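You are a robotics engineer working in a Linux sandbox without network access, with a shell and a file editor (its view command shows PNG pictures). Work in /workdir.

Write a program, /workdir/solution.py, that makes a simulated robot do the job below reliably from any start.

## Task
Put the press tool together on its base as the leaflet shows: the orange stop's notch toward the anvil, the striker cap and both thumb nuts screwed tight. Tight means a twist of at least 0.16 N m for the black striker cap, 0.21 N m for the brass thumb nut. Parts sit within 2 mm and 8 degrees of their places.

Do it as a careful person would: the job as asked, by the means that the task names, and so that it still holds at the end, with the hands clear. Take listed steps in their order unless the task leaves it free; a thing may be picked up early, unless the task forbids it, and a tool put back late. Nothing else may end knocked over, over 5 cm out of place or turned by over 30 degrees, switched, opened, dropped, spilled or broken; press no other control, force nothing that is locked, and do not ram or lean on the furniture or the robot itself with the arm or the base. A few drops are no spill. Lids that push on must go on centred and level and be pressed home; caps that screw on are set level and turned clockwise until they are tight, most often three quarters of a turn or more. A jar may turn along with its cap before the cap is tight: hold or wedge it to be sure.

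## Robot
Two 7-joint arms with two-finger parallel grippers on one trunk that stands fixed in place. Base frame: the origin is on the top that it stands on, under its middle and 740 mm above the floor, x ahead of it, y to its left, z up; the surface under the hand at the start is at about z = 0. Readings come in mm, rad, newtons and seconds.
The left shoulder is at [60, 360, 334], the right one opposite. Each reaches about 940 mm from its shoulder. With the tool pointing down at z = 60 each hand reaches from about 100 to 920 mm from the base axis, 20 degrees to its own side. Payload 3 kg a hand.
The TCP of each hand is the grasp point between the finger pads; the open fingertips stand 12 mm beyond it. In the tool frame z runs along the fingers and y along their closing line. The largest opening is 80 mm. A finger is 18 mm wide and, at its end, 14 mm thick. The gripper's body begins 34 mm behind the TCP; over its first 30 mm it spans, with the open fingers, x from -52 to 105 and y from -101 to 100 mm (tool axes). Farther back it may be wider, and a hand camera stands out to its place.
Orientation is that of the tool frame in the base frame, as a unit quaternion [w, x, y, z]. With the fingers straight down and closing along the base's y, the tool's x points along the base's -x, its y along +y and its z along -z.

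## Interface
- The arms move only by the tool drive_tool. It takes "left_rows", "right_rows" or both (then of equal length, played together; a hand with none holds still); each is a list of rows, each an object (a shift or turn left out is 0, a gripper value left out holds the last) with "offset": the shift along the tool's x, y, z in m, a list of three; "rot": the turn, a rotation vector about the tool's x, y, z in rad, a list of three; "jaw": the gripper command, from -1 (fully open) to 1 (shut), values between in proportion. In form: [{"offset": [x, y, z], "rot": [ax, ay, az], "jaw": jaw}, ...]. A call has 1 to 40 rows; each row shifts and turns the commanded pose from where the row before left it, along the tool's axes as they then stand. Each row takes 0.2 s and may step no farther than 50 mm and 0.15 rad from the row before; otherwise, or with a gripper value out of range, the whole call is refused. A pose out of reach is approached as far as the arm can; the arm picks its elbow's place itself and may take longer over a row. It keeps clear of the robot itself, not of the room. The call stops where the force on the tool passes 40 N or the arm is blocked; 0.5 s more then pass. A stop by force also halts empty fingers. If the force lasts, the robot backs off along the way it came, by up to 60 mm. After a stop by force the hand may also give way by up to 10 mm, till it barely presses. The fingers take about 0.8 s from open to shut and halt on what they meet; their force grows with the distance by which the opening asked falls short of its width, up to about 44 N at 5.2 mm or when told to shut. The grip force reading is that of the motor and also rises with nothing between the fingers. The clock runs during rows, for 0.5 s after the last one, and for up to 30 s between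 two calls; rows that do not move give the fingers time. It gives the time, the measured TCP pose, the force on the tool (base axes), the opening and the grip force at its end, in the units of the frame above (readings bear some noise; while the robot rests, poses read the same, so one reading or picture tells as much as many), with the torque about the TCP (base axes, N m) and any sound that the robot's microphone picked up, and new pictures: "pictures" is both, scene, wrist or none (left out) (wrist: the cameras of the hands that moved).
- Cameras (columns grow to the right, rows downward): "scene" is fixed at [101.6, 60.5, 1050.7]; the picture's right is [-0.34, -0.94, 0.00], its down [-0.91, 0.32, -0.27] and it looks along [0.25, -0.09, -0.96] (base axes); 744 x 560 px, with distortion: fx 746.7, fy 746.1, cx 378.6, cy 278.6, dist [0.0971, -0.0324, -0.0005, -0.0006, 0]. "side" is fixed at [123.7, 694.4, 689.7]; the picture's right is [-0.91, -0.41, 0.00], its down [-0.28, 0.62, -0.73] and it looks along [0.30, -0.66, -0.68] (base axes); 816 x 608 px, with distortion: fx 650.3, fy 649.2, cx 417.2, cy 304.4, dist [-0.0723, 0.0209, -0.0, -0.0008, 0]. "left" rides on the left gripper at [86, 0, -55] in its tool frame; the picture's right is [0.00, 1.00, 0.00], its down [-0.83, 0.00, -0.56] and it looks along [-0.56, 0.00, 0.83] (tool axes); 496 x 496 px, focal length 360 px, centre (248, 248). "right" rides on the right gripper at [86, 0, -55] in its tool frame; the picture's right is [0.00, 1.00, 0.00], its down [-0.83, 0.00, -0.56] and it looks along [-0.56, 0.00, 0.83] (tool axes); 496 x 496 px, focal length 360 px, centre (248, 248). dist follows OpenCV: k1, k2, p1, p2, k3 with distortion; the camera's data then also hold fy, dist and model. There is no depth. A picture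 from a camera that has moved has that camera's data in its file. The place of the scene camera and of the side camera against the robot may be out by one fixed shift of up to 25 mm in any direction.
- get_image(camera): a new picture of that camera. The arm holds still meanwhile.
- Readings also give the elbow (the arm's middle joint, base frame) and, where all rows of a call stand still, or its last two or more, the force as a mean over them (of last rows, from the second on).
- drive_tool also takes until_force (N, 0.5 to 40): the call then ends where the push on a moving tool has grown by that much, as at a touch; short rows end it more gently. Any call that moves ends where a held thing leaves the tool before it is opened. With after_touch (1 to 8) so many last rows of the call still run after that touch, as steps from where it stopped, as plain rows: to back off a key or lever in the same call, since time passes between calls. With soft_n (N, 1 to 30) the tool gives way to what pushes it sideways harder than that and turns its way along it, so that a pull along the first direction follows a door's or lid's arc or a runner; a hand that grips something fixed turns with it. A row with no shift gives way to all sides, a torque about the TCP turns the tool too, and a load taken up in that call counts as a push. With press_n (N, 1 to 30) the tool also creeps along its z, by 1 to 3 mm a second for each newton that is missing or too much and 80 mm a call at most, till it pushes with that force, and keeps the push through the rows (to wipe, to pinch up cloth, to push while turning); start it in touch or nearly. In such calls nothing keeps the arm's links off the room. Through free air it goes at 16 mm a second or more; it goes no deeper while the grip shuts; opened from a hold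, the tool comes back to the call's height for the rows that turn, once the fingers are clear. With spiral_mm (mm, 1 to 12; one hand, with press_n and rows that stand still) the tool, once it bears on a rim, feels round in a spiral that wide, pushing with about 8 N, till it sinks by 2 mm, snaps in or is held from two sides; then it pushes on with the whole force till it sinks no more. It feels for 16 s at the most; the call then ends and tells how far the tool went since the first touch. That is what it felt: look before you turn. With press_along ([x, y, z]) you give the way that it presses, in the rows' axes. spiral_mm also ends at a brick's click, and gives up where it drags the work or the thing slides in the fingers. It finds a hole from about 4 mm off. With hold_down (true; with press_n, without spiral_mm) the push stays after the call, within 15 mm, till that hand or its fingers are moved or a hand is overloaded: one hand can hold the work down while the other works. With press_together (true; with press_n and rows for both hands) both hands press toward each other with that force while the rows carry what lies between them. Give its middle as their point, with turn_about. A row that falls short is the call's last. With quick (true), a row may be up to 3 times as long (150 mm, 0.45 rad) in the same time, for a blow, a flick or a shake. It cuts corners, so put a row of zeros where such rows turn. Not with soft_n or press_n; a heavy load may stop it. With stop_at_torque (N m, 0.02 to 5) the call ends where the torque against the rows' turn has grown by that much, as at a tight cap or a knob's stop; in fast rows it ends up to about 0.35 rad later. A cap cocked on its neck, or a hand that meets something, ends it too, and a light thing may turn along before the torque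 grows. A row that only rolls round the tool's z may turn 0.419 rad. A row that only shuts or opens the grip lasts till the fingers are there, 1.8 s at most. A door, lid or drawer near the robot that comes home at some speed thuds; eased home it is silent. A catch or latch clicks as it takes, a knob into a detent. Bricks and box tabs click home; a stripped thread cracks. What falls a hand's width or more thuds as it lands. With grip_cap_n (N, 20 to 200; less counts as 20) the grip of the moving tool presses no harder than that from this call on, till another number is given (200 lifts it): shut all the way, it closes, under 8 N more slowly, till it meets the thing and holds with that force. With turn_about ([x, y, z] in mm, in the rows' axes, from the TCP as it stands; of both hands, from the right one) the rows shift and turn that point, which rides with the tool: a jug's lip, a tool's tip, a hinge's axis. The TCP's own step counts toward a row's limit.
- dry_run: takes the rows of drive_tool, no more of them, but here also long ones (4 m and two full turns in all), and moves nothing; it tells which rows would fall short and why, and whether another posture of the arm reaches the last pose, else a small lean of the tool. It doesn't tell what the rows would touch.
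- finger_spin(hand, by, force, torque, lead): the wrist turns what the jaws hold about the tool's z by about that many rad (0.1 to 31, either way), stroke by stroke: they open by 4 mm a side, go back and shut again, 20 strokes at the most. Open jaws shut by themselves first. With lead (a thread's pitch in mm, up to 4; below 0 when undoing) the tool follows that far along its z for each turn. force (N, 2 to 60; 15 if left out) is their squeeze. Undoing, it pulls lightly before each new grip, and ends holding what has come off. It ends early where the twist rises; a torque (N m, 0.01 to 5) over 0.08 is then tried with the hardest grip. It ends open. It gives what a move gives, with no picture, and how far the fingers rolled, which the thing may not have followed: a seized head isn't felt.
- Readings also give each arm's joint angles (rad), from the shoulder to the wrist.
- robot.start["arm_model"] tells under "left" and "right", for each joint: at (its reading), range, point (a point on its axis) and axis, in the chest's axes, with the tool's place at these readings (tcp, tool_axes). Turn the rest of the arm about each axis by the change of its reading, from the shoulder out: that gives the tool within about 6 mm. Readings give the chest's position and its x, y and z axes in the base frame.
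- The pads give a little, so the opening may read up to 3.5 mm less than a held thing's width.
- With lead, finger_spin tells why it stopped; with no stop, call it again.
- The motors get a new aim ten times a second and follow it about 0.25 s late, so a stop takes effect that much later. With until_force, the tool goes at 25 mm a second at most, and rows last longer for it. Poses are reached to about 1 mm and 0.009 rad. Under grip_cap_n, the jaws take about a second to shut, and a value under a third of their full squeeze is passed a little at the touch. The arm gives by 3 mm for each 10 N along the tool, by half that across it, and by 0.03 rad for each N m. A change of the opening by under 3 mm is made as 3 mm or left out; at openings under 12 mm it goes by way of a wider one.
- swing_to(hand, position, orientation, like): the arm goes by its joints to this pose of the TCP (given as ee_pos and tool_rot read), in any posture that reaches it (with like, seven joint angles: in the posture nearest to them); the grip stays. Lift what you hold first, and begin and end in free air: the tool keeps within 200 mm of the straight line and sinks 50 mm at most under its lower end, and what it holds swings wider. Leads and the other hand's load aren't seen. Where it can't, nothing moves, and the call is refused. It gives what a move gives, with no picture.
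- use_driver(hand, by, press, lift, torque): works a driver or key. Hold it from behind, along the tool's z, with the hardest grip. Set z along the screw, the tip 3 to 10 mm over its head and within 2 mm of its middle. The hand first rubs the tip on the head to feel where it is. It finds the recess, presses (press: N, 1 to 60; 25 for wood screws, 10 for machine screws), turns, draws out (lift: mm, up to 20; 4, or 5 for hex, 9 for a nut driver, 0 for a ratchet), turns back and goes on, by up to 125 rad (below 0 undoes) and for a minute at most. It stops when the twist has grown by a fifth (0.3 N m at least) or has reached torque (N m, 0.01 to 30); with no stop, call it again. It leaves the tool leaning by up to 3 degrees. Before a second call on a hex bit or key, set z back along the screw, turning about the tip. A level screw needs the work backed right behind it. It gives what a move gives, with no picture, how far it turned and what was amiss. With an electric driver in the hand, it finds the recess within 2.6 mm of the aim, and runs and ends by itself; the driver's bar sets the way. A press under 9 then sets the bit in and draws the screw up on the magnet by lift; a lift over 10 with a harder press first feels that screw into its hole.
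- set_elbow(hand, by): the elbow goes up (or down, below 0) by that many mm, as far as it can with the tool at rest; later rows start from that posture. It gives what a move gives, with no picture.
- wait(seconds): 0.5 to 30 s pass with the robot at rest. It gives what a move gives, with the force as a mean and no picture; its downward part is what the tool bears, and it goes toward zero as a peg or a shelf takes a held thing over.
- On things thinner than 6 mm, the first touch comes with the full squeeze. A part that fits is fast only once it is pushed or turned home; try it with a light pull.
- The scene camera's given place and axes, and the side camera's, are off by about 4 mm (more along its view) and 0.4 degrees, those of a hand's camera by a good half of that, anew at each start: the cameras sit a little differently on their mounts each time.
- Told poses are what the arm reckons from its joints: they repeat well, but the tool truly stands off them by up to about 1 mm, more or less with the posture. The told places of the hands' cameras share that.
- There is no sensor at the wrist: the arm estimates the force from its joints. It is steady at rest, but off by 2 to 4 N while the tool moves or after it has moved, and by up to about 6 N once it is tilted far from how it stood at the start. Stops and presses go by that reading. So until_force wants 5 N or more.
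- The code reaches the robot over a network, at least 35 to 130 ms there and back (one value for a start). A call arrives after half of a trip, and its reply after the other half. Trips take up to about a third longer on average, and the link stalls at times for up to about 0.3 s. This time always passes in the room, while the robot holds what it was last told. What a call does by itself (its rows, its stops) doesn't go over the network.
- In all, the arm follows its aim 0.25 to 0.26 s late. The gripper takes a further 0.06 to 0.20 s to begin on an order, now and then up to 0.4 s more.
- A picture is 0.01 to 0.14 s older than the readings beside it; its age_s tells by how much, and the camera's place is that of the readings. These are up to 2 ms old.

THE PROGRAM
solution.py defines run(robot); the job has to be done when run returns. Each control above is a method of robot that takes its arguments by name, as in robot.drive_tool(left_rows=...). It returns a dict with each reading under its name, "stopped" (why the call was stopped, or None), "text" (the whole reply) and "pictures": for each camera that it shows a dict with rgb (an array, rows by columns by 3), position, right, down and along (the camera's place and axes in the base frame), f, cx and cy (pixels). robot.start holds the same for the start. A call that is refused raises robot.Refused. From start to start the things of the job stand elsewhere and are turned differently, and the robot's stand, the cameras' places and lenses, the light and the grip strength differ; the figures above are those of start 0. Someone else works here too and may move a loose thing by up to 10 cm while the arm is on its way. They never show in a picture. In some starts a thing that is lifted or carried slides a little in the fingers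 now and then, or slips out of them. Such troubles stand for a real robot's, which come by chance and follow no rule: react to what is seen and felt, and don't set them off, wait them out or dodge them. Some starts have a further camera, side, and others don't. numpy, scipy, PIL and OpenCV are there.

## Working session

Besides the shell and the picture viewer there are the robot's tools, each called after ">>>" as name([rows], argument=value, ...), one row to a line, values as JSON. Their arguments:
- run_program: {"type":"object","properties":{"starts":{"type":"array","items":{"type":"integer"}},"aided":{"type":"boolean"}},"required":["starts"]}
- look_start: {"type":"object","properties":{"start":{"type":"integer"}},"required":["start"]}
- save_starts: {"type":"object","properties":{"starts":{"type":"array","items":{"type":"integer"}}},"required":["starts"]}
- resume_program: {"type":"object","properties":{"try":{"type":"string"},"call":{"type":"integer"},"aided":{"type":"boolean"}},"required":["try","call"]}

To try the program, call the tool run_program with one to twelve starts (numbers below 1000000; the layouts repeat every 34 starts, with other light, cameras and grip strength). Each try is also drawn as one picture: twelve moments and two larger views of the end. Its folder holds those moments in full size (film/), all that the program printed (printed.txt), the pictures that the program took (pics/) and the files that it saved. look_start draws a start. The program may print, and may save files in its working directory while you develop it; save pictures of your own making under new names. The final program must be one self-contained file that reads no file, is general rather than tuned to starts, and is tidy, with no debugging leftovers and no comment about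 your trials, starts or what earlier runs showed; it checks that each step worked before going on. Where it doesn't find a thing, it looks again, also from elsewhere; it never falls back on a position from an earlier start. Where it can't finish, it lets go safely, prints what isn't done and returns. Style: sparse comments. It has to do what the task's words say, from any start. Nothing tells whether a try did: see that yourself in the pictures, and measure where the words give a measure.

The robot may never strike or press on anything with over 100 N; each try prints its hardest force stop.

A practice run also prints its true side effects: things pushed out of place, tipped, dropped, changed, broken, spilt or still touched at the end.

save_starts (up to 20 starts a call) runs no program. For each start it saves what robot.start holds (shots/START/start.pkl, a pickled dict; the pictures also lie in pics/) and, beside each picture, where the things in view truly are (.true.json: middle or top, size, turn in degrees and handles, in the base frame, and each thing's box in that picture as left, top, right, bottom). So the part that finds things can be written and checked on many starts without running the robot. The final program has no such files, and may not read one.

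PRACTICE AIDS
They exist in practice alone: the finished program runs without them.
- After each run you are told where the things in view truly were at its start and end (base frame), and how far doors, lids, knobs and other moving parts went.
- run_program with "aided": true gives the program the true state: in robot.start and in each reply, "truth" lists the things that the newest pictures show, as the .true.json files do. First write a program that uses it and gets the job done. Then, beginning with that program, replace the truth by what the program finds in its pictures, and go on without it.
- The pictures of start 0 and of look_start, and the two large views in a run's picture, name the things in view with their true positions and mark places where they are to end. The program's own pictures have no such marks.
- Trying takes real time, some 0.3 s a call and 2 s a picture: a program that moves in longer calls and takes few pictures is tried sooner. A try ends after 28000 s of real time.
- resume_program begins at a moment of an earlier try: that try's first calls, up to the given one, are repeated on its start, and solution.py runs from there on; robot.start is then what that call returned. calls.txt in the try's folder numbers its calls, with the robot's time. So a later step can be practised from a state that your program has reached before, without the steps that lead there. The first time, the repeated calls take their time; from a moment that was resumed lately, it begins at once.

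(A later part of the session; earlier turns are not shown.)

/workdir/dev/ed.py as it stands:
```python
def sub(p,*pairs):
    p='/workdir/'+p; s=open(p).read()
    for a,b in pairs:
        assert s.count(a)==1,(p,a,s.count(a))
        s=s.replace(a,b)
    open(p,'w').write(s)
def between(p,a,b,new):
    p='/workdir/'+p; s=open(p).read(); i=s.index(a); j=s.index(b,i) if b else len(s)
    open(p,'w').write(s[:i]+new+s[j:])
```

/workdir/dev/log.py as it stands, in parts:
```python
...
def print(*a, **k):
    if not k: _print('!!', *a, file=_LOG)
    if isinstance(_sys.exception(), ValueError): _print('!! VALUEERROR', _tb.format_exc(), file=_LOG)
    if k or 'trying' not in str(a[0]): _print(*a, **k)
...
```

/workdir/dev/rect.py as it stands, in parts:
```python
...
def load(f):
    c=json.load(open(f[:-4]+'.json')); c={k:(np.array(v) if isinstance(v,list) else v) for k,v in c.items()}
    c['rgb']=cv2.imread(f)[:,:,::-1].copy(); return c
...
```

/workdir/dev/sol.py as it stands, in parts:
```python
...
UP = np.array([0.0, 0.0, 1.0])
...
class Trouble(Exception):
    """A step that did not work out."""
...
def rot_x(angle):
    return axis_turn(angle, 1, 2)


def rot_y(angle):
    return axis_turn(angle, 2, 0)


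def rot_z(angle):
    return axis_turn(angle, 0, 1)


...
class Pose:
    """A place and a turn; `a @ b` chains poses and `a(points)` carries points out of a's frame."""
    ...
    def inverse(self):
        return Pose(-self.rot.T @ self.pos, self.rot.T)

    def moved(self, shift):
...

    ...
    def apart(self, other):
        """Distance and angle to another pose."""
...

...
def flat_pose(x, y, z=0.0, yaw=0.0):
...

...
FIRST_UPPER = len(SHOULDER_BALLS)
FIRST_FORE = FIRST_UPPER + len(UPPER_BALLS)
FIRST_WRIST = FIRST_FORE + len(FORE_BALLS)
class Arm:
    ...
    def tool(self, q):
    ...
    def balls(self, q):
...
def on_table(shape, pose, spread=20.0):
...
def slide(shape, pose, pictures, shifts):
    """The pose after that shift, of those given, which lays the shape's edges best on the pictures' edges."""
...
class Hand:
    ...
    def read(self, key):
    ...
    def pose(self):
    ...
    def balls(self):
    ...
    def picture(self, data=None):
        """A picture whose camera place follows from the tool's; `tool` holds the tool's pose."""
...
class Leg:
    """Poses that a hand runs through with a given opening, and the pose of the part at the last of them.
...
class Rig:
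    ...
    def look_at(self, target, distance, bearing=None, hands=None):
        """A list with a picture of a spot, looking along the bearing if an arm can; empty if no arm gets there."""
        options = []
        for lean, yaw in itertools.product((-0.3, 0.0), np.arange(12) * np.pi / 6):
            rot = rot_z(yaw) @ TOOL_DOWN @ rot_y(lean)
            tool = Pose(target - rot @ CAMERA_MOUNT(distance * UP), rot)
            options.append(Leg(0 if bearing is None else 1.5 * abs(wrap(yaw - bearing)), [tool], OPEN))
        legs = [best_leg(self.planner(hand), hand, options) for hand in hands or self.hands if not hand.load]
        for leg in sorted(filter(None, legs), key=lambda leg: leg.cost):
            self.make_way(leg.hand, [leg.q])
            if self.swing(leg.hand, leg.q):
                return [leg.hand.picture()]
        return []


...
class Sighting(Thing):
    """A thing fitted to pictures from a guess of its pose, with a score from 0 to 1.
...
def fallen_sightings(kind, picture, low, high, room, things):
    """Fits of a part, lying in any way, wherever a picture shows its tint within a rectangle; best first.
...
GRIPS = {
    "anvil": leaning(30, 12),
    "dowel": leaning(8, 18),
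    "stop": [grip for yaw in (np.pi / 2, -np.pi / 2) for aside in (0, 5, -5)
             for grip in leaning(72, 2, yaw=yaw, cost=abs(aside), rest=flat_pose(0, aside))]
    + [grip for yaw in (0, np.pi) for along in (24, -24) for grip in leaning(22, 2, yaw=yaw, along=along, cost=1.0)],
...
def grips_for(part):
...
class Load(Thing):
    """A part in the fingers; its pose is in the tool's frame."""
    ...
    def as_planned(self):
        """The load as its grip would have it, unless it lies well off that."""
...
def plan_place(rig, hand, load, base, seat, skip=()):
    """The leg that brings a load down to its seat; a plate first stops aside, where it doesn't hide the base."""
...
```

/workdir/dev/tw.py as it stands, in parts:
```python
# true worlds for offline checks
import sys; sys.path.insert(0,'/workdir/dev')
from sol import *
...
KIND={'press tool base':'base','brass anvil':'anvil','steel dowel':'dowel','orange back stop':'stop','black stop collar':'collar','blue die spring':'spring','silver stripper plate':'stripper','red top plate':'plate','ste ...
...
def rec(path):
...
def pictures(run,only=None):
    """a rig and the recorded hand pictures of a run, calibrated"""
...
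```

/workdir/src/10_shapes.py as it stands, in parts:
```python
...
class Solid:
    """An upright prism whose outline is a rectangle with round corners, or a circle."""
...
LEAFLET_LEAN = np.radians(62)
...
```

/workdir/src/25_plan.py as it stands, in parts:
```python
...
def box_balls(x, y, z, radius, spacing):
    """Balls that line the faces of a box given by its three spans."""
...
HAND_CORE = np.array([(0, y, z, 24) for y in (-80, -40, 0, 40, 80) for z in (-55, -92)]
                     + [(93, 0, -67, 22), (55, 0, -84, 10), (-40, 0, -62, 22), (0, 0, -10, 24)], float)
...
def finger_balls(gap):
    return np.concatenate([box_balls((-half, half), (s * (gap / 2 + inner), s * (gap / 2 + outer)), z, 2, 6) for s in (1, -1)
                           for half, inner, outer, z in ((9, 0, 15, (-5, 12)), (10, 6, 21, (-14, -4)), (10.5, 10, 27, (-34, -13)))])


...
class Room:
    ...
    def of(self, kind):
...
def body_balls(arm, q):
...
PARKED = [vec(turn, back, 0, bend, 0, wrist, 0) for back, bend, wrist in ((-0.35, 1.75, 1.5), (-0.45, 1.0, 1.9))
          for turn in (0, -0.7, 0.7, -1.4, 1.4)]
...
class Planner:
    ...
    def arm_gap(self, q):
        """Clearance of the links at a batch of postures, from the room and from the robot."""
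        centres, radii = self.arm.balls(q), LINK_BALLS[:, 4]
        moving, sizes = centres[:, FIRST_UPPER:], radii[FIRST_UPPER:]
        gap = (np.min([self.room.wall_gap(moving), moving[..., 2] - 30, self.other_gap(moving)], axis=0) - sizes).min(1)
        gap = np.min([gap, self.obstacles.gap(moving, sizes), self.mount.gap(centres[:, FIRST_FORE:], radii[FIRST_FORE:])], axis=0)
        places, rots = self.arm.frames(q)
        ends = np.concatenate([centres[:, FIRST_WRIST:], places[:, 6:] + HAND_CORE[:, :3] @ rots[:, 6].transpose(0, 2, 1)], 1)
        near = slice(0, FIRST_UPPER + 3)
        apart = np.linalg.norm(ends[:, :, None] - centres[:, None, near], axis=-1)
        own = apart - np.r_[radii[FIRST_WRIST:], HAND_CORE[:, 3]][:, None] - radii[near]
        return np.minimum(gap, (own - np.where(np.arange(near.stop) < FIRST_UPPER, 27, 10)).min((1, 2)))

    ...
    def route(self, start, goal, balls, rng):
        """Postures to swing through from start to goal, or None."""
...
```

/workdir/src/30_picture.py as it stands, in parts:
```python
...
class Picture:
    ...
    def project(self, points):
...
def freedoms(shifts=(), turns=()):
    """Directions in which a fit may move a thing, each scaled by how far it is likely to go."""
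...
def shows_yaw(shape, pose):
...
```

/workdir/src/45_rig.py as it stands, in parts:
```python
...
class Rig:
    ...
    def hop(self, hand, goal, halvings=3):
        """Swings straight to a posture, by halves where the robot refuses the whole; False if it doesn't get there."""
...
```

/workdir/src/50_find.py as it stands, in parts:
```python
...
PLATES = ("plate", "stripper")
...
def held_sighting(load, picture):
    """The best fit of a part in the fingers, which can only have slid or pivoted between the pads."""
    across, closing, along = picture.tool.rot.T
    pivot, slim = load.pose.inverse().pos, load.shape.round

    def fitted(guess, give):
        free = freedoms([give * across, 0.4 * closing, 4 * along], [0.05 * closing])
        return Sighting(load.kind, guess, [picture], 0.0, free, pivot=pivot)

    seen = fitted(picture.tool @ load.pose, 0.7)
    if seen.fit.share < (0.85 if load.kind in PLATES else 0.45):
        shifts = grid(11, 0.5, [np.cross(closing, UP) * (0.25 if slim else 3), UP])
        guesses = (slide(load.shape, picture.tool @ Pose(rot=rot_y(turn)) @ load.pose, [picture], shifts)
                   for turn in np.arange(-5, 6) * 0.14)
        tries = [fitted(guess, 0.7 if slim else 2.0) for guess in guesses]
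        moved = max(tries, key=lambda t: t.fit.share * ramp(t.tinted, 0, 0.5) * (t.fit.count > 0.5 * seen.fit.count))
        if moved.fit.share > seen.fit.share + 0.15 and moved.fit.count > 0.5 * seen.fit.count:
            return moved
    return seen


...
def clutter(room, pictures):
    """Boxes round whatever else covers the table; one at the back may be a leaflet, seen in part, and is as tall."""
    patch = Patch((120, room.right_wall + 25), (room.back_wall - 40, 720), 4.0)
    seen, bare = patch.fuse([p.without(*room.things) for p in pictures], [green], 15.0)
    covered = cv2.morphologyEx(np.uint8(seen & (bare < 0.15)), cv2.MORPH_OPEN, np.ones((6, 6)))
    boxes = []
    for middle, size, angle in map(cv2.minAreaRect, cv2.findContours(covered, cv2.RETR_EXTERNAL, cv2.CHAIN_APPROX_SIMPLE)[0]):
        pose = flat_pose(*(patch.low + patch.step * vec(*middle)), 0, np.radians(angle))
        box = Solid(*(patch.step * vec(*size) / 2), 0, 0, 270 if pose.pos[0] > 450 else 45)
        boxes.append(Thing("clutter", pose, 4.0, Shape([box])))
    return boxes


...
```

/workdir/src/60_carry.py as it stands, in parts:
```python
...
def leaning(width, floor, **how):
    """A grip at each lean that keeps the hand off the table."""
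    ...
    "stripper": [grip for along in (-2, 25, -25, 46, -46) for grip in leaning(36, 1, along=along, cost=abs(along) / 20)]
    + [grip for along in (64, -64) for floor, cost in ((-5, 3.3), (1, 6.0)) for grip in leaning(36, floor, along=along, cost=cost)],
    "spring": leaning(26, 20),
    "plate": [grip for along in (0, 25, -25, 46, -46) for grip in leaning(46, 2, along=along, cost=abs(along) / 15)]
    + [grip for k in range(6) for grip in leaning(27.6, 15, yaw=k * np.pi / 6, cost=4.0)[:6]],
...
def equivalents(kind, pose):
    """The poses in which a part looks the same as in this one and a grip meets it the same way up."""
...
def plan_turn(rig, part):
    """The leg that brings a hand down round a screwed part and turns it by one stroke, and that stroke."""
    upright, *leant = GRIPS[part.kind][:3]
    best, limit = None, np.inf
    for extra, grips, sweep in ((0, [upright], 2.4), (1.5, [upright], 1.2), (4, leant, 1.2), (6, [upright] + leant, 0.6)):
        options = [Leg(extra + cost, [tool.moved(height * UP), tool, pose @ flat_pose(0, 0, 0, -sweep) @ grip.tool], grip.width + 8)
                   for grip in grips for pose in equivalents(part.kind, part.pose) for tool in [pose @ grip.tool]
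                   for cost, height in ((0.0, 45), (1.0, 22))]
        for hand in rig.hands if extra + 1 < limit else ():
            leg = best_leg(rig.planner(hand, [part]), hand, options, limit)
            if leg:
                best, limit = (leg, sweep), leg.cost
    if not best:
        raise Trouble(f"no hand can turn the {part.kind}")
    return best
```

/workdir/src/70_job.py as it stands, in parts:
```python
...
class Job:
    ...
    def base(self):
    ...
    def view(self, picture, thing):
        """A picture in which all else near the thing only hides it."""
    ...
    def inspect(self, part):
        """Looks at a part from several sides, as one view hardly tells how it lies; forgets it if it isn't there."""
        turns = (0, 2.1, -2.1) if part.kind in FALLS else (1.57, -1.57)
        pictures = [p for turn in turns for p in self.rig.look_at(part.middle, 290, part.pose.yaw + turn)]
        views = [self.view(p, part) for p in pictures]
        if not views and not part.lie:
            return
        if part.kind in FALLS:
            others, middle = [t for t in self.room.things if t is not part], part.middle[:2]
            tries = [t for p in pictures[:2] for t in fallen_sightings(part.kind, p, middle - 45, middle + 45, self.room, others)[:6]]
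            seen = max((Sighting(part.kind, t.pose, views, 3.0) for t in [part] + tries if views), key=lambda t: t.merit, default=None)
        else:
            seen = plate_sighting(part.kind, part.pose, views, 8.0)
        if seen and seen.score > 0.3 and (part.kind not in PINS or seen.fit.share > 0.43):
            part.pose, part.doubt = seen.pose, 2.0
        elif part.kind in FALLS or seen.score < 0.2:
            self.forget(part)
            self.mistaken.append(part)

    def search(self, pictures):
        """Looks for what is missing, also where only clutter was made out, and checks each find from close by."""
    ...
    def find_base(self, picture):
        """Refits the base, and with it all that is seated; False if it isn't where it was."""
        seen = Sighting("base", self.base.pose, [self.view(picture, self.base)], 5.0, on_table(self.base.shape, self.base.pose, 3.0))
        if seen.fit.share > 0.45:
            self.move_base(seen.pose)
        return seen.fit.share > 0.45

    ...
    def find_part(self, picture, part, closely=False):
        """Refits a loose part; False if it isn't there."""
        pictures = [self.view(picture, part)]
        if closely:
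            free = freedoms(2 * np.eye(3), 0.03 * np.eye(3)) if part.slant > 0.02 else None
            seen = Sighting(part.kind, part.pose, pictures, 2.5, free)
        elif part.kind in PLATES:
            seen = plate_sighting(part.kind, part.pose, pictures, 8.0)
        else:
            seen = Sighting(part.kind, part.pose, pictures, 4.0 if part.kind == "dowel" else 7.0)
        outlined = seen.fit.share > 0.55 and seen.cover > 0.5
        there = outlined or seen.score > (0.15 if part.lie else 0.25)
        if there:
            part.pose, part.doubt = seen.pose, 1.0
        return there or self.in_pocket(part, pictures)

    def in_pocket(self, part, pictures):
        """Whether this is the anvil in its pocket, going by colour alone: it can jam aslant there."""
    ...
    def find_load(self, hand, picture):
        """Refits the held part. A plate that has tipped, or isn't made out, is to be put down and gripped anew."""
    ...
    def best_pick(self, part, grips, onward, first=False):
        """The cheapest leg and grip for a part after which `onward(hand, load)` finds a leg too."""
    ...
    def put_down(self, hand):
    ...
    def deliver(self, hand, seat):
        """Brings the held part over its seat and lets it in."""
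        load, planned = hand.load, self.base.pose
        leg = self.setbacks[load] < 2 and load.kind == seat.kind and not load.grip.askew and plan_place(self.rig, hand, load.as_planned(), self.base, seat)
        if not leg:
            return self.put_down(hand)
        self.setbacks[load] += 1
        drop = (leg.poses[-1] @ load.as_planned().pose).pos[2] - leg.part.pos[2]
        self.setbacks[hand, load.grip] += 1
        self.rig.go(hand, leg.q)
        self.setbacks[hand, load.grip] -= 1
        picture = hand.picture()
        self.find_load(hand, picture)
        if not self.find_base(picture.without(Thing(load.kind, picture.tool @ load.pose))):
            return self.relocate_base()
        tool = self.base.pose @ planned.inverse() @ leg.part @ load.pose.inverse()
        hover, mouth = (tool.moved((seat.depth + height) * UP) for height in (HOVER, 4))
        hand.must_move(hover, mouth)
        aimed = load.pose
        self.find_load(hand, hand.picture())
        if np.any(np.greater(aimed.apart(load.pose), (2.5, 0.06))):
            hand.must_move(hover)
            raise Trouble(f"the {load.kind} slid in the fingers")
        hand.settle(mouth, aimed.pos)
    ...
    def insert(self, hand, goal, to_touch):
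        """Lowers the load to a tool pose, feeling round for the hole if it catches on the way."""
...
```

```bash
cd /workdir; cat > /tmp/e.py <<'EOF'
import sys; sys.path.insert(0,'/workdir/dev')
from ed import *
sub('src/70_job.py',
('''        return there or self.in_pocket(part, pictures)
''','''        return there or seen.cover < 0.25 or self.in_pocket(part, pictures)
'''),
('''        """Refits a loose part; False if it isn't there."""''','''        """Refits a loose part; False if its place is in view and it isn't there."""'''),
)
sub('src/50_find.py',
('''    if seen.fit.share < (0.85 if load.kind in PLATES else 0.45):''',
 '''    if seen.fit.share < (0.85 if load.kind in PLATES else 0.7 if load.kind in ("anvil", "stop", "collar") else 0.45):'''))
EOF
python3 /tmp/e.py; python3 dev/build.py; cat > dev/theld.py <<'EOF'
import sys; sys.path.insert(0,'/workdir/dev')
from tw import *
import re
kinds=sys.argv[1].split(','); thr=float(sys.argv[2])
for log in sorted(glob.glob('/workdir/runs/02[6-9]*/log.txt')+glob.glob('/workdir/runs/03[0-4]*/log.txt')):
    L=open(log).read().split('\n'); want={}
    for i,l in enumerate(L):
        m=re.match(r'< HELD (\w+) .* sh ([\d.]+)',l)
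        if m and m[1] in kinds and float(m[2])<thr: want[int(re.search(r'#(\d+)',L[i-1])[1])]=l
    if not want: continue
    run=os.path.dirname(log); rig,pics=pictures(run,list(want))
    for p in pics:
        n=int(p.name.split('/')[1][:4]); st=rec(glob.glob(f'{run}/rec/{n:04d}_*')[0])[2]['state']
        k,pos,rot=st['loads'][p.hand.name]; load=Load(k,Pose(pos,rot),GRIPS[k][0]); s=held_sighting(load,p)
        t=min((t for t in p.raw if KIND.get(t['name'])==k),key=lambda t:np.linalg.norm(p.tool.pos-t['centre']))
        print(run[-12:],n,k,want[n].split('seen-true')[1],'-> err',(p.tool.rot.T@(s.middle-t['centre'])).round(1),'tilt %.0f/%s sh %.2f'%(np.degrees(s.pose.tilt),t.get('tilt'),s.fit.share))
EOF
python3 dev/theld.py anvil,stop,collar 0.7
```

```text
/026_start86 203 collar  [ 1.   0.4 -0.6] tilt 1 sh 0.58 -> err [-0.8  0.3  0.5] tilt 0/0 sh 0.78
/026_start87 157 stop  [-0.9 -0.1  0.1] tilt 0 sh 0.65 -> err [-0.9 -0.   0.2] tilt 0/1 sh 0.66
/026_start88 102 stop  [-0.8 -0.  -0.8] tilt 1 sh 0.49 -> err [-8.3 -0.  18.9] tilt 39/4 sh 0.86
/026_start88 104 stop  [-1.4 -0.4 -0.5] tilt 0 sh 0.50 -> err [17.5 -0.4 12.9] tilt 43/2 sh 0.80
/028_start63 82 anvil  [-1.5 -0.1  0.5] tilt 1 sh 0.61 -> err [ 0.4 -0.   0.2] tilt 7/1 sh 0.86
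/028_start63 84 anvil  [-1.1  0.3  0.9] tilt 0 sh 0.62 -> err [-0.   0.4  0. ] tilt 2/1 sh 0.85
/028_start64 360 collar  [ 1.1  0.6 -0.3] tilt 0 sh 0.62 -> err [ 1.1  0.6 -0.3] tilt 0/0 sh 0.65
/028_start64 362 collar  [ 1.3 -0.1 -0.3] tilt 0 sh 0.61 -> err [ 1.3 -0.1 -0.3] tilt 0/0 sh 0.61
030_start215 150 collar  [-1.7 -0.  -0.1] tilt 0 sh 0.59 -> err [ 0.1 -0.2 -1.1] tilt 0/0 sh 0.88
030_start215 152 collar  [-0.7  0.1  0.5] tilt 0 sh 0.61 -> err [ 0.8 -0.1 -0.4] tilt 1/0 sh 0.88
030_start224 105 stop  [-1.2  0.  -1.4] tilt 3 sh 0.55 -> err [ 5.7  0.2 21.1] tilt 42/5 sh 0.81
030_start224 107 stop  [-1.2  0.8 -1.5] tilt 0 sh 0.55 -> err [ 4.9  0.8 21.8] tilt 39/2 sh 0.89
030_start232 109 stop  [-4.3  0.7  2.5] tilt 0 sh 0.56 -> err [-0.4  0.2 -0.4] tilt 0/0 sh 0.77
030_start232 111 stop  [-4.5  0.3  2.4] tilt 1 sh 0.55 -> err [-0.7 -0.5 -0.7] tilt 0/0 sh 0.78
030_start232 118 stop  [-4.7  0.4  2.2] tilt 1 sh 0.57 -> err [-1.1 -0.4 -0.9] tilt 0/0 sh 0.75
030_start232 120 stop  [-4.2  0.8  2.4] tilt 0 sh 0.57 -> err [-0.6  0.  -0.6] tilt 1/1 sh 0.75
031_start215 154 collar  [-1.8 -0.8  0.7] tilt 0 sh 0.65 -> err [-0.2 -0.9 -0.2] tilt 0/0 sh 0.92
031_start215 156 collar  [-1.4 -0.8  0.3] tilt 0 sh 0.67 -> err [-0.2 -0.9 -0.4] tilt 0/0 sh 0.90
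031_start249 126 collar  [-1.9 -0.2  1.8] tilt 1 sh 0.56 -> err [-0.2  0.   0.5] tilt 1/0 sh 0.91
033_start233 92 anvil  [-0.8  0.4  0.3] tilt 9 sh 0.64 -> err [-0.8  0.4  0.3] tilt 9/14 sh 0.64
034_start205 251 anvil  [-3.6  1.   0.1] tilt 0 sh 0.60 -> err [-0.2  0.9  0.4] tilt 15/14 sh 0.76
034_start205 253 anvil  [-3.9  0.9  0.5] tilt 0 sh 0.58 -> err [-3.9  0.9  0.5] tilt 0/14 sh 0.58
034_start207 72 anvil  [-0.9  0.3  0.4] tilt 1 sh 0.69 -> err [-0.9  0.3  0.4] tilt 1/4 sh 0.69
034_start207 175 anvil  [-0.8 -0.  -0.3] tilt 15 sh 0.49 -> err [-0.8 -0.  -0.3] tilt 15/18 sh 0.49
034_start207 177 anvil  [-1.2 -0.8 -0.7] tilt 0 sh 0.51 -> err [-2.4 -0.7  0.6] tilt 3/3 sh 0.89
034_start233 68 anvil  [0.4 0.  0.4] tilt 14 sh 0.61 -> err [0.4 0.  0.4] tilt 14/14 sh 0.61
034_start233 136 anvil  [ 4.3  0.1 -2.4] tilt 28 sh 0.56 -> err [ 4.3  0.1 -2.4] tilt 28/32 sh 0.56
```

```bash
cd /workdir; sed -i "s/'tilt %.0f\/%s sh %.2f'%(np.degrees(s.pose.tilt),t.get('tilt'),s.fit.share))/'tilt %.0f\/%s sh %.2f n%d\/%d t%.2f'%(np.degrees(s.pose.tilt),t.get('tilt'),s.fit.share,s.fit.count,len(p.edges_of(load.shape,p.tool@load.pose)[0]),s.tinted))/" dev/theld.py; python3 dev/theld.py stop 0.7; python3 dev/theld.py stripper,plate 0.85 | awk '{print}' | python3 -c "
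import sys,re,numpy as np
for l in sys.stdin:
    m=re.search(r'err \[(.*?)\] tilt (\d+)/(\S+) sh (\S+) n(\d+)/(\d+)',l); e=np.array(m[1].split(),float)
    if np.linalg.norm(e)>2.5 or int(m[5])<0.9*int(m[6]): print(l.strip())"
```

```text
/026_start87 157 stop  [-0.9 -0.1  0.1] tilt 0 sh 0.65 -> err [-0.9 -0.   0.2] tilt 0/1 sh 0.66 n117/117 t0.96
/026_start88 102 stop  [-0.8 -0.  -0.8] tilt 1 sh 0.49 -> err [-8.3 -0.  18.9] tilt 39/4 sh 0.86 n129/110 t0.91
/026_start88 104 stop  [-1.4 -0.4 -0.5] tilt 0 sh 0.50 -> err [17.5 -0.4 12.9] tilt 43/2 sh 0.80 n82/108 t1.00
030_start224 105 stop  [-1.2  0.  -1.4] tilt 3 sh 0.55 -> err [ 5.7  0.2 21.1] tilt 42/5 sh 0.81 n82/77 t1.00
030_start224 107 stop  [-1.2  0.8 -1.5] tilt 0 sh 0.55 -> err [ 4.9  0.8 21.8] tilt 39/2 sh 0.89 n141/94 t1.00
030_start232 109 stop  [-4.3  0.7  2.5] tilt 0 sh 0.56 -> err [-0.4  0.2 -0.4] tilt 0/0 sh 0.77 n119/115 t0.74
030_start232 111 stop  [-4.5  0.3  2.4] tilt 1 sh 0.55 -> err [-0.7 -0.5 -0.7] tilt 0/0 sh 0.78 n119/115 t0.75
030_start232 118 stop  [-4.7  0.4  2.2] tilt 1 sh 0.57 -> err [-1.1 -0.4 -0.9] tilt 0/0 sh 0.75 n119/114 t0.75
030_start232 120 stop  [-4.2  0.8  2.4] tilt 0 sh 0.57 -> err [-0.6  0.  -0.6] tilt 1/1 sh 0.75 n119/114 t0.74
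026_start114 178 stripper  [ 16.1 -11.3  -3.8] tilt 1 sh 0.11 -> err [ 49.7 -11.2 -37.7] tilt 42/14 sh 0.29 n121/193 t0.53
027_start150 231 plate  [ 3.3  0.9 -2.8] tilt 1 sh 0.41 -> err [ 8.9  0.8 -8.8] tilt 9/1 sh 0.56 n181/184 t0.94
030_start220 227 plate  [-3.1 -0.8  8.1] tilt 17 sh 0.45 -> err [-3.1 -0.8  8.1] tilt 17/1 sh 0.45 n171/160 t0.97
```

```bash
cd /workdir; cat > /tmp/e.py <<'EOF'
import sys; sys.path.insert(0,'/workdir/dev')
from ed import *
sub('src/50_find.py',
('''        guesses = (slide(load.shape, picture.tool @ Pose(rot=rot_y(turn)) @ load.pose, [picture], shifts)
                   for turn in np.arange(-5, 6) * 0.14)
''','''        turns = 0.14 * (np.arange(-5, 6) if seen.fit.share < 0.45 else np.arange(-2, 3))
        guesses = (slide(load.shape, picture.tool @ Pose(rot=rot_y(turn)) @ load.pose, [picture], shifts) for turn in turns)
'''))
sub('src/70_job.py',
('''        load, planned = hand.load, self.base.pose
        leg = self.setbacks[load] < 2 and load.kind == seat.kind and not load.grip.askew and plan_place(self.rig, hand, load.as_planned(), self.base, seat)
        if not leg:
            return self.put_down(hand)
        self.setbacks[load] += 1
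        drop = (leg.poses[-1] @ load.as_planned().pose).pos[2] - leg.part.pos[2]
''','''        load, planned = hand.load, self.base.pose
        fit = self.setbacks[load] < 2 and load.kind == seat.kind and not load.grip.askew
        leg = fit and plan_place(self.rig, hand, load.as_planned(), self.base, seat)
        if not leg:
            return self.put_down(hand)
        self.setbacks[load] += 1
        held = load.as_planned().pose
        drop = (leg.poses[-1] @ held).pos[2] - leg.part.pos[2]
'''),
('''        self.find_load(hand, picture)
        if not self.find_base(''','''        self.find_load(hand, picture)
        if np.any(np.greater(held.inverse().apart(load.pose.inverse()), (3.5, 0.12))):
            raise Trouble(f"the {load.kind} slid in the fingers")
        if not self.find_base('''))
EOF
python3 /tmp/e.py; python3 dev/build.py;  python3 dev/theld.py stop,anvil 0.7; python3 dev/theld.py stripper,plate 0.85 | python3 -c "
import sys,re,numpy as np
for l in sys.stdin:
    m=re.search(r'err \[(.*?)\] tilt (\d+)/(\S+) sh (\S+) n(\d+)/(\d+)',l); e=np.array(m[1].split(),float)
    if np.linalg.norm(e)>2.5 or int(m[5])<0.9*int(m[6]): print(l.strip())"
```

```text
/026_start87 157 stop  [-0.9 -0.1  0.1] tilt 0 sh 0.65 -> err [-0.9 -0.   0.2] tilt 0/1 sh 0.66 n117/117 t0.96
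/026_start88 102 stop  [-0.8 -0.  -0.8] tilt 1 sh 0.49 -> err [ 1.2 -0.  -0.1] tilt 6/4 sh 0.64 n109/110 t0.92
/026_start88 104 stop  [-1.4 -0.4 -0.5] tilt 0 sh 0.50 -> err [-1.4 -0.6 -0.5] tilt 0/2 sh 0.52 n109/108 t0.87
/028_start63 82 anvil  [-1.5 -0.1  0.5] tilt 1 sh 0.61 -> err [ 0.4 -0.   0.2] tilt 7/1 sh 0.86 n64/68 t0.99
/028_start63 84 anvil  [-1.1  0.3  0.9] tilt 0 sh 0.62 -> err [-0.   0.4  0. ] tilt 2/1 sh 0.85 n68/68 t0.98
030_start224 105 stop  [-1.2  0.  -1.4] tilt 3 sh 0.55 -> err [ 2.8  0.1 -2.4] tilt 5/5 sh 0.76 n109/77 t0.84
030_start224 107 stop  [-1.2  0.8 -1.5] tilt 0 sh 0.55 -> err [-1.2  1.  -0.3] tilt 2/2 sh 0.85 n108/94 t0.87
030_start232 109 stop  [-4.3  0.7  2.5] tilt 0 sh 0.56 -> err [-0.4  0.2 -0.4] tilt 0/0 sh 0.77 n119/115 t0.74
030_start232 111 stop  [-4.5  0.3  2.4] tilt 1 sh 0.55 -> err [-0.7 -0.5 -0.7] tilt 0/0 sh 0.78 n119/115 t0.75
030_start232 118 stop  [-4.7  0.4  2.2] tilt 1 sh 0.57 -> err [-1.1 -0.4 -0.9] tilt 0/0 sh 0.75 n119/114 t0.75
030_start232 120 stop  [-4.2  0.8  2.4] tilt 0 sh 0.57 -> err [-0.6  0.  -0.6] tilt 1/1 sh 0.75 n119/114 t0.74
033_start233 92 anvil  [-0.8  0.4  0.3] tilt 9 sh 0.64 -> err [-0.8  0.4  0.3] tilt 9/14 sh 0.64 n70/74 t0.80
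034_start205 251 anvil  [-3.6  1.   0.1] tilt 0 sh 0.60 -> err [-0.2  0.9  0.4] tilt 15/14 sh 0.76 n71/64 t0.89
034_start205 253 anvil  [-3.9  0.9  0.5] tilt 0 sh 0.58 -> err [-3.9  0.9  0.5] tilt 0/14 sh 0.58 n68/64 t0.91
034_start207 72 anvil  [-0.9  0.3  0.4] tilt 1 sh 0.69 -> err [-0.9  0.3  0.4] tilt 1/4 sh 0.69 n74/73 t0.81
034_start207 175 anvil  [-0.8 -0.  -0.3] tilt 15 sh 0.49 -> err [-0.8 -0.  -0.3] tilt 15/18 sh 0.49 n69/73 t0.84
034_start207 177 anvil  [-1.2 -0.8 -0.7] tilt 0 sh 0.51 -> err [-2.4 -0.7  0.6] tilt 3/3 sh 0.89 n70/69 t0.90
034_start233 68 anvil  [0.4 0.  0.4] tilt 14 sh 0.61 -> err [0.4 0.  0.4] tilt 14/14 sh 0.61 n72/74 t0.81
034_start233 136 anvil  [ 4.3  0.1 -2.4] tilt 28 sh 0.56 -> err [ 4.3  0.1 -2.4] tilt 28/32 sh 0.56 n72/72 t0.91
026_start114 178 stripper  [ 16.1 -11.3  -3.8] tilt 1 sh 0.11 -> err [ 49.7 -11.2 -37.7] tilt 42/14 sh 0.29 n121/193 t0.53
027_start150 231 plate  [ 3.3  0.9 -2.8] tilt 1 sh 0.41 -> err [ 8.9  0.8 -8.8] tilt 9/1 sh 0.56 n181/184 t0.94
030_start220 227 plate  [-3.1 -0.8  8.1] tilt 17 sh 0.45 -> err [-3.1 -0.8  8.1] tilt 17/1 sh 0.45 n171/160 t0.97
```

```bash
cd /workdir; awk 'length>130 {print FILENAME":"FNR": "length}' src/*; python3 -m pyflakes dev/sol.py 2>&1 | head; python3 - <<'EOF'
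import re,ast
s=open('/workdir/dev/sol.py').read()
t=ast.parse(s)
names=set()
for n in ast.walk(t):
    if isinstance(n,(ast.FunctionDef,ast.ClassDef)): names.add(n.name)
for n in t.body:
    if isinstance(n,ast.Assign):
        for x in ast.walk(n.targets[0]):
            if isinstance(x,ast.Name): names.add(x.id)
for n in ast.walk(t):
    if isinstance(n,ast.Attribute) and isinstance(n.ctx,ast.Store): names.add(n.attr)
print([n for n in sorted(names) if len(re.findall(r'\b'+n+r'\b',s))<2 and not n.startswith('__')])
print(sum(len(l)>120 for l in s.split('\n')), len(s.split('\n')))
EOF
cat src/20_arm.py
```

```text
src/25_plan.py:30: 132
src/25_plan.py:135: 131
src/60_carry.py:54: 132
src/60_carry.py:209: 132
src/70_job.py:85: 134
src/70_job.py:86: 135
src/70_job.py:130: 133
python3.13: No module named pyflakes
[]
40 2302


# ---------------------------------------------------------------- arm kinematics

UPPER_ARM = vec(82.5, 0, 316)
FOREARM = vec(-82.5, 0, 384)
WRIST_TO_TCP = vec(-88, 0, 207)

# Balls round the links: the joint whose frame carries each, its centre there and its radius.
SHOULDER_BALLS = [(0, 0, y, 0, 58) for y in (-72, -25, 25, 72)] + [(0, 0, -45, -75, 55), (1, 0, 45, 75, 55)]
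UPPER_BALLS = ([(2, 0, 0, z, 57) for z in (120, 165, 210)] + [(2, 40, 35, 265, 55)]
               + [(3, 0, y, 0, 56) for y in (-55, 0, 55)] + [(3, -45, -30, 50, 55)])
FORE_BALLS = ([(3, -82.5, 0, z, 57) for z in (110, 160)] + [(4, 0, -35, -175, 52)]
              + [(4, 0, -80, z, 36) for z in (-140, -100, -60)])
WRIST_BALLS = ([(4, 0, y, 0, 50) for y in (-80, -40, 5)] + [(5, -45, 0, 0, 48)]
               + [(5, -88, 0, z, 47) for z in (-35, 5, 45, 75)])
LINK_BALLS = np.array(SHOULDER_BALLS + UPPER_BALLS + FORE_BALLS + WRIST_BALLS, float)
FIRST_UPPER = len(SHOULDER_BALLS)
FIRST_FORE = FIRST_UPPER + len(UPPER_BALLS)
FIRST_WRIST = FIRST_FORE + len(FORE_BALLS)


class Arm:
    """Kinematics of one arm. Postures use the right arm's signs and may come in batches."""

    def __init__(self, model, chest):
        self.shoulder = np.add(chest, model["point"][0])
        side = np.sign(model["axis"][0][2])
        self.signs = vec(side, 1, side, 1, side, 1, side)
        self.low, self.high = np.sort(np.array(model["range"]) * self.signs[:, None], axis=1).T
        self.shunned = np.zeros((0, 7))

    def frames(self, q):
        """Places and turns of the seven joints; the last is the tool's."""
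        rots = [rot_z(q[..., 0])]
        for i in range(1, 7):
            rots.append(rots[-1] @ (rot_y if i % 2 else rot_z)(q[..., i]))
        elbow = self.shoulder + rots[2] @ UPPER_ARM
        wrist = elbow + rots[3] @ FOREARM
        shoulder = np.broadcast_to(self.shoulder, elbow.shape)
        places = [shoulder, shoulder, shoulder, elbow, wrist, wrist, wrist + rots[5] @ WRIST_TO_TCP]
        return np.stack(places, -2), np.stack(rots, -3)

    def tool(self, q):
        places, rots = self.frames(q)
        return Pose(places[6], rots[6])

    def balls(self, q):
        places, rots = self.frames(q)
        joint = LINK_BALLS[:, 0].astype(int)
        return places[..., joint, :] + apply(rots[..., joint, :, :], LINK_BALLS[:, 1:4])

    def slack(self, q):
        return np.minimum(q - self.low, self.high - q).min(-1)

    def folded(self, q):
        """From 0 to 1, how closely the forearm is folded in toward the shoulder."""
        return ramp(q[:, 3], 2.65, 2.8) * ramp(np.abs(q[:, 2]), 0.8, 1.2)

    def postures(self, pose, step=0.05):
        """All postures that reach a pose, sampled along the last joint."""
        q7 = np.tile(np.arange(self.low[6], self.high[6], step), 2)
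        branch = np.repeat([1, -1], len(q7) // 2)
        rot6 = pose.rot @ rot_z(-q7)
        span = apply(rot6.transpose(0, 2, 1), pose.pos - self.shoulder) - WRIST_TO_TCP
        upper, fore = np.linalg.norm(UPPER_ARM), np.linalg.norm(FOREARM)
        straight = np.arctan2(UPPER_ARM[0], UPPER_ARM[2]) - np.arctan2(FOREARM[0], FOREARM[2])
        with np.errstate(invalid="ignore"):
            q4 = straight + np.arccos(((span ** 2).sum(1) - upper ** 2 - fore ** 2) / (2 * upper * fore))
            span4 = rot_y(-q4) @ UPPER_ARM + FOREARM
            q6 = branch * np.arccos(span4[:, 2] / np.hypot(span[:, 0], span[:, 2]))
        q6 = wrap(q6 - np.arctan2(span[:, 0], span[:, 2]))
        span5 = apply(rot_y(q6), span)
        q5 = wrap(np.arctan2(span4[:, 1], span4[:, 0]) - np.arctan2(span5[:, 1], span5[:, 0]))
        rot3 = rot6 @ rot_y(-q6) @ rot_z(-q5) @ rot_y(-q4)
        found = []
        for s in (1, -1):
            q1 = np.arctan2(s * rot3[:, 1, 2], s * rot3[:, 0, 2])
            q2 = s * np.arccos(np.clip(rot3[:, 2, 2], -1, 1))
            q3 = np.arctan2(s * rot3[:, 2, 1], -s * rot3[:, 2, 0])
            found.append(np.stack([q1, q2, q3, q4, q5, q6, q7], 1))
        found = np.concatenate(found)
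        found = found[np.isfinite(found).all(1)]
        return found[self.slack(found) > 0]

    def follow(self, q, pose):
        """The postures nearest to q that reach a nearby pose, and which of them do."""
        for _ in range(5):
            places, rots = self.frames(q)
            miss = np.c_[(pose.pos - places[:, 6]) / 300, to_rotvec(pose.rot @ rots[:, 6].transpose(0, 2, 1))]
            if np.abs(miss).max() < 2e-3:
                break
            axes = np.stack([rots[:, i, :, 1 if i % 2 else 2] for i in range(7)], 1)
            slopes = np.concatenate([np.cross(axes, places[:, 6:] - places) / 300, axes], -1)
            gram = slopes.transpose(0, 2, 1) @ slopes + 1e-4 * np.eye(6)
            q = q + np.clip((slopes @ np.linalg.solve(gram, miss[..., None]))[..., 0], -0.3, 0.3)
        return q, np.abs(miss).max(1) < 2e-3

    def hops(self, a, b):
        """Cuts the straight way between two postures into parts on which the tool moves and tilts evenly."""
        share = np.linspace(0, 1, 9)[:, None]
        places, rots = (values[:, 6] for values in self.frames(a + share * (b - a)))
        bulge, sway = (np.linalg.norm(v - v[0] - share * (v[-1] - v[0]), axis=1).max() for v in (places, rots[:, 2]))
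        if bulge < 30 and sway < 0.14:
            return [b]
        return self.hops(a, (a + b) / 2) + self.hops((a + b) / 2, b)
```

```bash
cd /workdir; cat > /tmp/e.py <<'EOF'
import sys; sys.path.insert(0,'/workdir/dev')
from ed import *
sub('src/25_plan.py',
('''    return np.concatenate([box_balls((-half, half), (s * (gap / 2 + inner), s * (gap / 2 + outer)), z, 2, 6) for s in (1, -1)
                           for half, inner, outer, z in ((9, 0, 15, (-5, 12)), (10, 6, 21, (-14, -4)), (10.5, 10, 27, (-34, -13)))])
''','''    blocks = ((9, 0, 15, (-5, 12)), (10, 6, 21, (-14, -4)), (10.5, 10, 27, (-34, -13)))
    return np.concatenate([box_balls((-half, half), (s * (gap / 2 + inner), s * (gap / 2 + outer)), z, 2, 6)
                           for s in (1, -1) for half, inner, outer, z in blocks])
'''),
('''        gap = np.min([gap, self.obstacles.gap(moving, sizes), self.mount.gap(centres[:, FIRST_FORE:], radii[FIRST_FORE:])], axis=0)
''','''        gap = np.minimum(gap, self.obstacles.gap(moving, sizes))
        gap = np.minimum(gap, self.mount.gap(centres[:, FIRST_FORE:], radii[FIRST_FORE:]))
'''))
sub('src/60_carry.py',
('''    + [grip for along in (64, -64) for floor, cost in ((-5, 3.3), (1, 6.0)) for grip in leaning(36, floor, along=along, cost=cost)],
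''','''    + [grip for along in (64, -64) for floor, cost in ((-5, 3.3), (1, 6.0))
       for grip in leaning(36, floor, along=along, cost=cost)],
'''),
('''        options = [Leg(extra + cost, [tool.moved(height * UP), tool, pose @ flat_pose(0, 0, 0, -sweep) @ grip.tool], grip.width + 8)
                   for grip in grips for pose in equivalents(part.kind, part.pose) for tool in [pose @ grip.tool]
                   for cost, height in ((0.0, 45), (1.0, 22))]
''','''        options = []
        for grip, pose in itertools.product(grips, equivalents(part.kind, part.pose)):
            tool, turned = pose @ grip.tool, pose @ flat_pose(0, 0, 0, -angle) @ grip.tool
            options += [Leg(extra + cost, [tool.moved(height * UP), tool, turned], grip.width + 8)
                        for cost, height in ((0.0, 45), (1.0, 22))]
'''),
('for extra, grips, sweep in','for extra, grips, angle in'),('best, limit = (leg, sweep), leg.cost','best, limit = (leg, angle), leg.cost'))
sub('src/70_job.py',
('''            tries = [t for p in pictures[:2] for t in fallen_sightings(part.kind, p, middle - 45, middle + 45, self.room, others)[:6]]
            seen = max((Sighting(part.kind, t.pose, views, 3.0) for t in [part] + tries if views), key=lambda t: t.merit, default=None)
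''','''            guesses = [part] + [t for p in pictures[:2]
                                for t in fallen_sightings(part.kind, p, middle - 45, middle + 45, self.room, others)[:6]]
            tries = [Sighting(part.kind, t.pose, views, 3.0) for t in guesses if views]
            seen = max(tries, key=lambda t: t.merit, default=None)
'''),
('''        seen = Sighting("base", self.base.pose, [self.view(picture, self.base)], 5.0, on_table(self.base.shape, self.base.pose, 3.0))
''','''        base = self.base
        seen = Sighting("base", base.pose, [self.view(picture, base)], 5.0, on_table(base.shape, base.pose, 3.0))
'''))
EOF
python3 /tmp/e.py; awk 'length>124 {print FILENAME":"FNR": "$0}' src/*; cat dev/blind.py
```

```text
src/10_shapes.py:144:                   + [circle(5.1, z, s * DOWEL_X, 2) for s in (1, -1) for z in (0, 12)], cut=Solid(12, 0.7, 0, -1, 13, y=-11.1)),
src/25_plan.py:114:         self.other = body_balls(other_arm, PARKED[0])[:FIRST_UPPER + 3] if other_q is None else body_balls(other_arm, other_q)
src/25_plan.py:139:         ends = np.concatenate([centres[:, FIRST_WRIST:], places[:, 6:] + HAND_CORE[:, :3] @ rots[:, 6].transpose(0, 2, 1)], 1)
src/30_picture.py:138:     return freedoms(spread * np.eye(3)[:2], [UP * spread / max(shape.radius, shape.height / 2)] * int(shows_yaw(shape, pose)))
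src/30_picture.py:158:                 slope = np.stack([((picture.project(points + 0.1 * e) - pixels) * normals).sum(1) * 10 for e in np.eye(3)], 1)
src/45_rig.py:92:                 if not self.hop(hand, q) or q is not route[-1] and np.abs(hand.arm.balls(hand.q) - hand.arm.balls(q)).max() > 40:
src/50_find.py:64: FALLEN_LOOKS = {"punch": Look(steel, 9, Shape([Solid(33, 7, 2, 0, 9)])), "dowel": Look(steel, 4, Shape([Solid(17, 4, 2, 0, 4)]))}
src/50_find.py:106:     yaws = [0.0] if face.round else -np.pi / 2 + np.arange(-5, 6) * 0.07 if kind == "leaflet" else np.arange(0, np.pi, 0.105)
src/50_find.py:305:             if wanted[thing.kind] and all(np.linalg.norm(thing.middle - t.middle) > 20 for t in found + room.of(thing.kind)):
src/50_find.py:319:         leant = (flat_pose(*guess.pos, -np.pi / 2 + turn) @ Pose(rot=rot_x(LEAFLET_LEAN)) for turn in np.arange(-3, 4) * 0.06)
src/50_find.py:337:     for middle, size, angle in map(cv2.minAreaRect, cv2.findContours(covered, cv2.RETR_EXTERNAL, cv2.CHAIN_APPROX_SIMPLE)[0]):
src/70_job.py:214:         for cost, hand, grip in sorted(options, key=lambda o: o[0] + np.linalg.norm(o[1].arm.shoulder - part.pose.pos) / 1e4):
src/70_job.py:222:         return self.best_pick(part, grips_for(part), lambda hand, load: plan_place(self.rig, hand, load, self.base, seat, [part]))
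# planning only: true things, no pictures
import sys,os,time; sys.path[:0]=['/workdir/dev','/workdir']
from fake import *
os.makedirs("/tmp/dry/x",exist_ok=True); os.chdir("/tmp/dry/x")
import fake, solution as S, io, contextlib
def blind(n,hook=None):
    d=f'/tmp/dry/b{n}'; os.makedirs(d,exist_ok=True); S._LOG=open(d+'/log.txt','w',buffering=1)
    Fake.get_image=lambda s,camera:{'pictures':{camera:None}}
    f=Fake(n,hook)
    class P:
        tool=None
        def without(s,*a): return s
    def pic(h,data=None): p=P(); p.tool=h.pose; return p
    S.Hand.picture=pic
    def stock(job):
        job.room.right_wall=f.wall+0.; job.room.back_wall=690. if n in(4,13,27,28) else 740.
        job.room.things=[S.Thing(t.kind,S.Pose(t.pose.pos,t.pose.rot),2.5) for t in f.W]
        for l in job.room.of('leaflet'): l.doubt=12.; job.room.things.append(S.leaflet_stand(l))
        job.base.doubt=1.
        for h in job.rig.hands: h.shift(max(370-h.pose.pos[2],0)*UP)
    S.Job.take_stock=stock; S.Job.find_base=lambda *a:True; S.Job.find_part=lambda *a,**k:True; S.Job.find_load=lambda *a:True; S.Job.inspect=lambda *a:None
    S.Job.gone=lambda *a:[]; S.Job.height_over_seat=lambda j,p,s,e:e; S.Job.refit_near=lambda *a:None; S.Job.measure=lambda *a:0.
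    def hopeless(j,*a): raise S.Hopeless('search')
    S.Job.find_near=S.Job.find_lost=hopeless
    t=time.time(); out=io.StringIO()
    with contextlib.redirect_stdout(out): S.run(f)
    L=open(d+'/log.txt').read()
    import re
    costs=[sum(map(float,re.findall(r'leg\(\w+ ([\d.]+)',l)))+float(re.search(r'grip\([\d.]+ ([\d.]+)',l)[1]) for l in L.split('\n') if l.startswith('> pick')]
    print(n,'%.0fs'%(time.time()-t),'swings',f.swings,'rests',L.count('> put_down'),'picks',L.count('> pick'),'worst %.1f'%max(costs),'refused',L.count('REFUSED'),out.getvalue().replace('\n',' | ')[-300:],flush=True)
if __name__=='__main__':
    os.makedirs('/tmp/dry/x',exist_ok=True); os.chdir('/tmp/dry/x')
    for n in sys.argv[1:]: blind(int(n))
```

```bash
cd /workdir; cat > /tmp/e.py <<'EOF'
import sys; sys.path.insert(0,'/workdir/dev')
from ed import *
sub('src/10_shapes.py',
('''for z in (0, 12)], cut=Solid(12, 0.7, 0, -1, 13, y=-11.1)),''','''for z in (0, 12)],
                  cut=Solid(12, 0.7, 0, -1, 13, y=-11.1)),'''))
sub('src/25_plan.py',
('''        self.other = body_balls(other_arm, PARKED[0])[:FIRST_UPPER + 3] if other_q is None else body_balls(other_arm, other_q)
''','''        shoulder_only = body_balls(other_arm, PARKED[0])[:FIRST_UPPER + 3]
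        self.other = shoulder_only if other_q is None else body_balls(other_arm, other_q)
'''),
('''        ends = np.concatenate([centres[:, FIRST_WRIST:], places[:, 6:] + HAND_CORE[:, :3] @ rots[:, 6].transpose(0, 2, 1)], 1)
''','''        hand = places[:, 6:] + HAND_CORE[:, :3] @ rots[:, 6].transpose(0, 2, 1)
        ends = np.concatenate([centres[:, FIRST_WRIST:], hand], 1)
'''))
sub('src/30_picture.py',
('''    return freedoms(spread * np.eye(3)[:2], [UP * spread / max(shape.radius, shape.height / 2)] * int(shows_yaw(shape, pose)))
''','''    turns = [UP * spread / max(shape.radius, shape.height / 2)] if shows_yaw(shape, pose) else []
    return freedoms(spread * np.eye(3)[:2], turns)
'''),
('''                slope = np.stack([((picture.project(points + 0.1 * e) - pixels) * normals).sum(1) * 10 for e in np.eye(3)], 1)
''','''                nudged = [picture.project(points + 0.1 * axis) - pixels for axis in np.eye(3)]
                slope = 10 * np.stack([(shift * normals).sum(1) for shift in nudged], 1)
'''))
sub('src/45_rig.py',
('''                if not self.hop(hand, q) or q is not route[-1] and np.abs(hand.arm.balls(hand.q) - hand.arm.balls(q)).max() > 40:
                    break
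''','''                if not self.hop(hand, q):
                    break
                if q is not route[-1] and np.abs(hand.arm.balls(hand.q) - hand.arm.balls(q)).max() > 40:
                    break
'''))
sub('src/50_find.py',
('''[Solid(33, 7, 2, 0, 9)])), "dowel"''','''[Solid(33, 7, 2, 0, 9)])),
                "dowel"'''),
('''    yaws = [0.0] if face.round else -np.pi / 2 + np.arange(-5, 6) * 0.07 if kind == "leaflet" else np.arange(0, np.pi, 0.105)
''','''    yaws = [0.0] if face.round else np.arange(0, np.pi, 0.105)
    if kind == "leaflet":
        yaws = -np.pi / 2 + np.arange(-5, 6) * 0.07
'''),
('''            if wanted[thing.kind] and all(np.linalg.norm(thing.middle - t.middle) > 20 for t in found + room.of(thing.kind)):
''','''            new = all(np.linalg.norm(thing.middle - t.middle) > 20 for t in found + room.of(thing.kind))
            if wanted[thing.kind] and new:
'''),
('''        leant = (flat_pose(*guess.pos, -np.pi / 2 + turn) @ Pose(rot=rot_x(LEAFLET_LEAN)) for turn in np.arange(-3, 4) * 0.06)
''','''        leant = (Pose(guess.pos, rot_z(turn - np.pi / 2) @ rot_x(LEAFLET_LEAN)) for turn in np.arange(-3, 4) * 0.06)
'''),
('''    boxes = []
    for middle, size, angle in map(cv2.minAreaRect, cv2.findContours(covered, cv2.RETR_EXTERNAL, cv2.CHAIN_APPROX_SIMPLE)[0]):
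''','''    outlines, _ = cv2.findContours(covered, cv2.RETR_EXTERNAL, cv2.CHAIN_APPROX_SIMPLE)
    boxes = []
    for middle, size, angle in map(cv2.minAreaRect, outlines):
'''))
sub('src/70_job.py',
('''        for cost, hand, grip in sorted(options, key=lambda o: o[0] + np.linalg.norm(o[1].arm.shoulder - part.pose.pos) / 1e4):
''','''        options.sort(key=lambda option: (option[0], np.linalg.norm(option[1].arm.shoulder - part.pose.pos)))
        for cost, hand, grip in options:
'''),
('''        return self.best_pick(part, grips_for(part), lambda hand, load: plan_place(self.rig, hand, load, self.base, seat, [part]))
''','''        onward = functools.partial(plan_place, self.rig, base=self.base, seat=seat, skip=[part])
        return self.best_pick(part, grips_for(part), onward)
'''))
EOF
python3 /tmp/e.py; python3 dev/build.py dev/log.py; (OMP_NUM_THREADS=1 python3 dev/blind.py 0 3 7 & OMP_NUM_THREADS=1 python3 dev/blind.py 11 20 29; wait)
```

```text
0 25s swings 67 rests 0 picks 14 worst 5.4 refused 0 The press tool is together. | 
11 41s swings 73 rests 0 picks 14 worst 7.1 refused 0 The press tool is together. | 
3 26s swings 67 rests 0 picks 14 worst 4.0 refused 0 The press tool is together. | 
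20 27s swings 57 rests 0 picks 14 worst 5.9 refused 0 The press tool is together. | 
7 45s swings 65 rests 0 picks 14 worst 8.7 refused 0 The press tool is together. | 
29 37s swings 72 rests 0 picks 14 worst 4.5 refused 0 The press tool is together. | 
```

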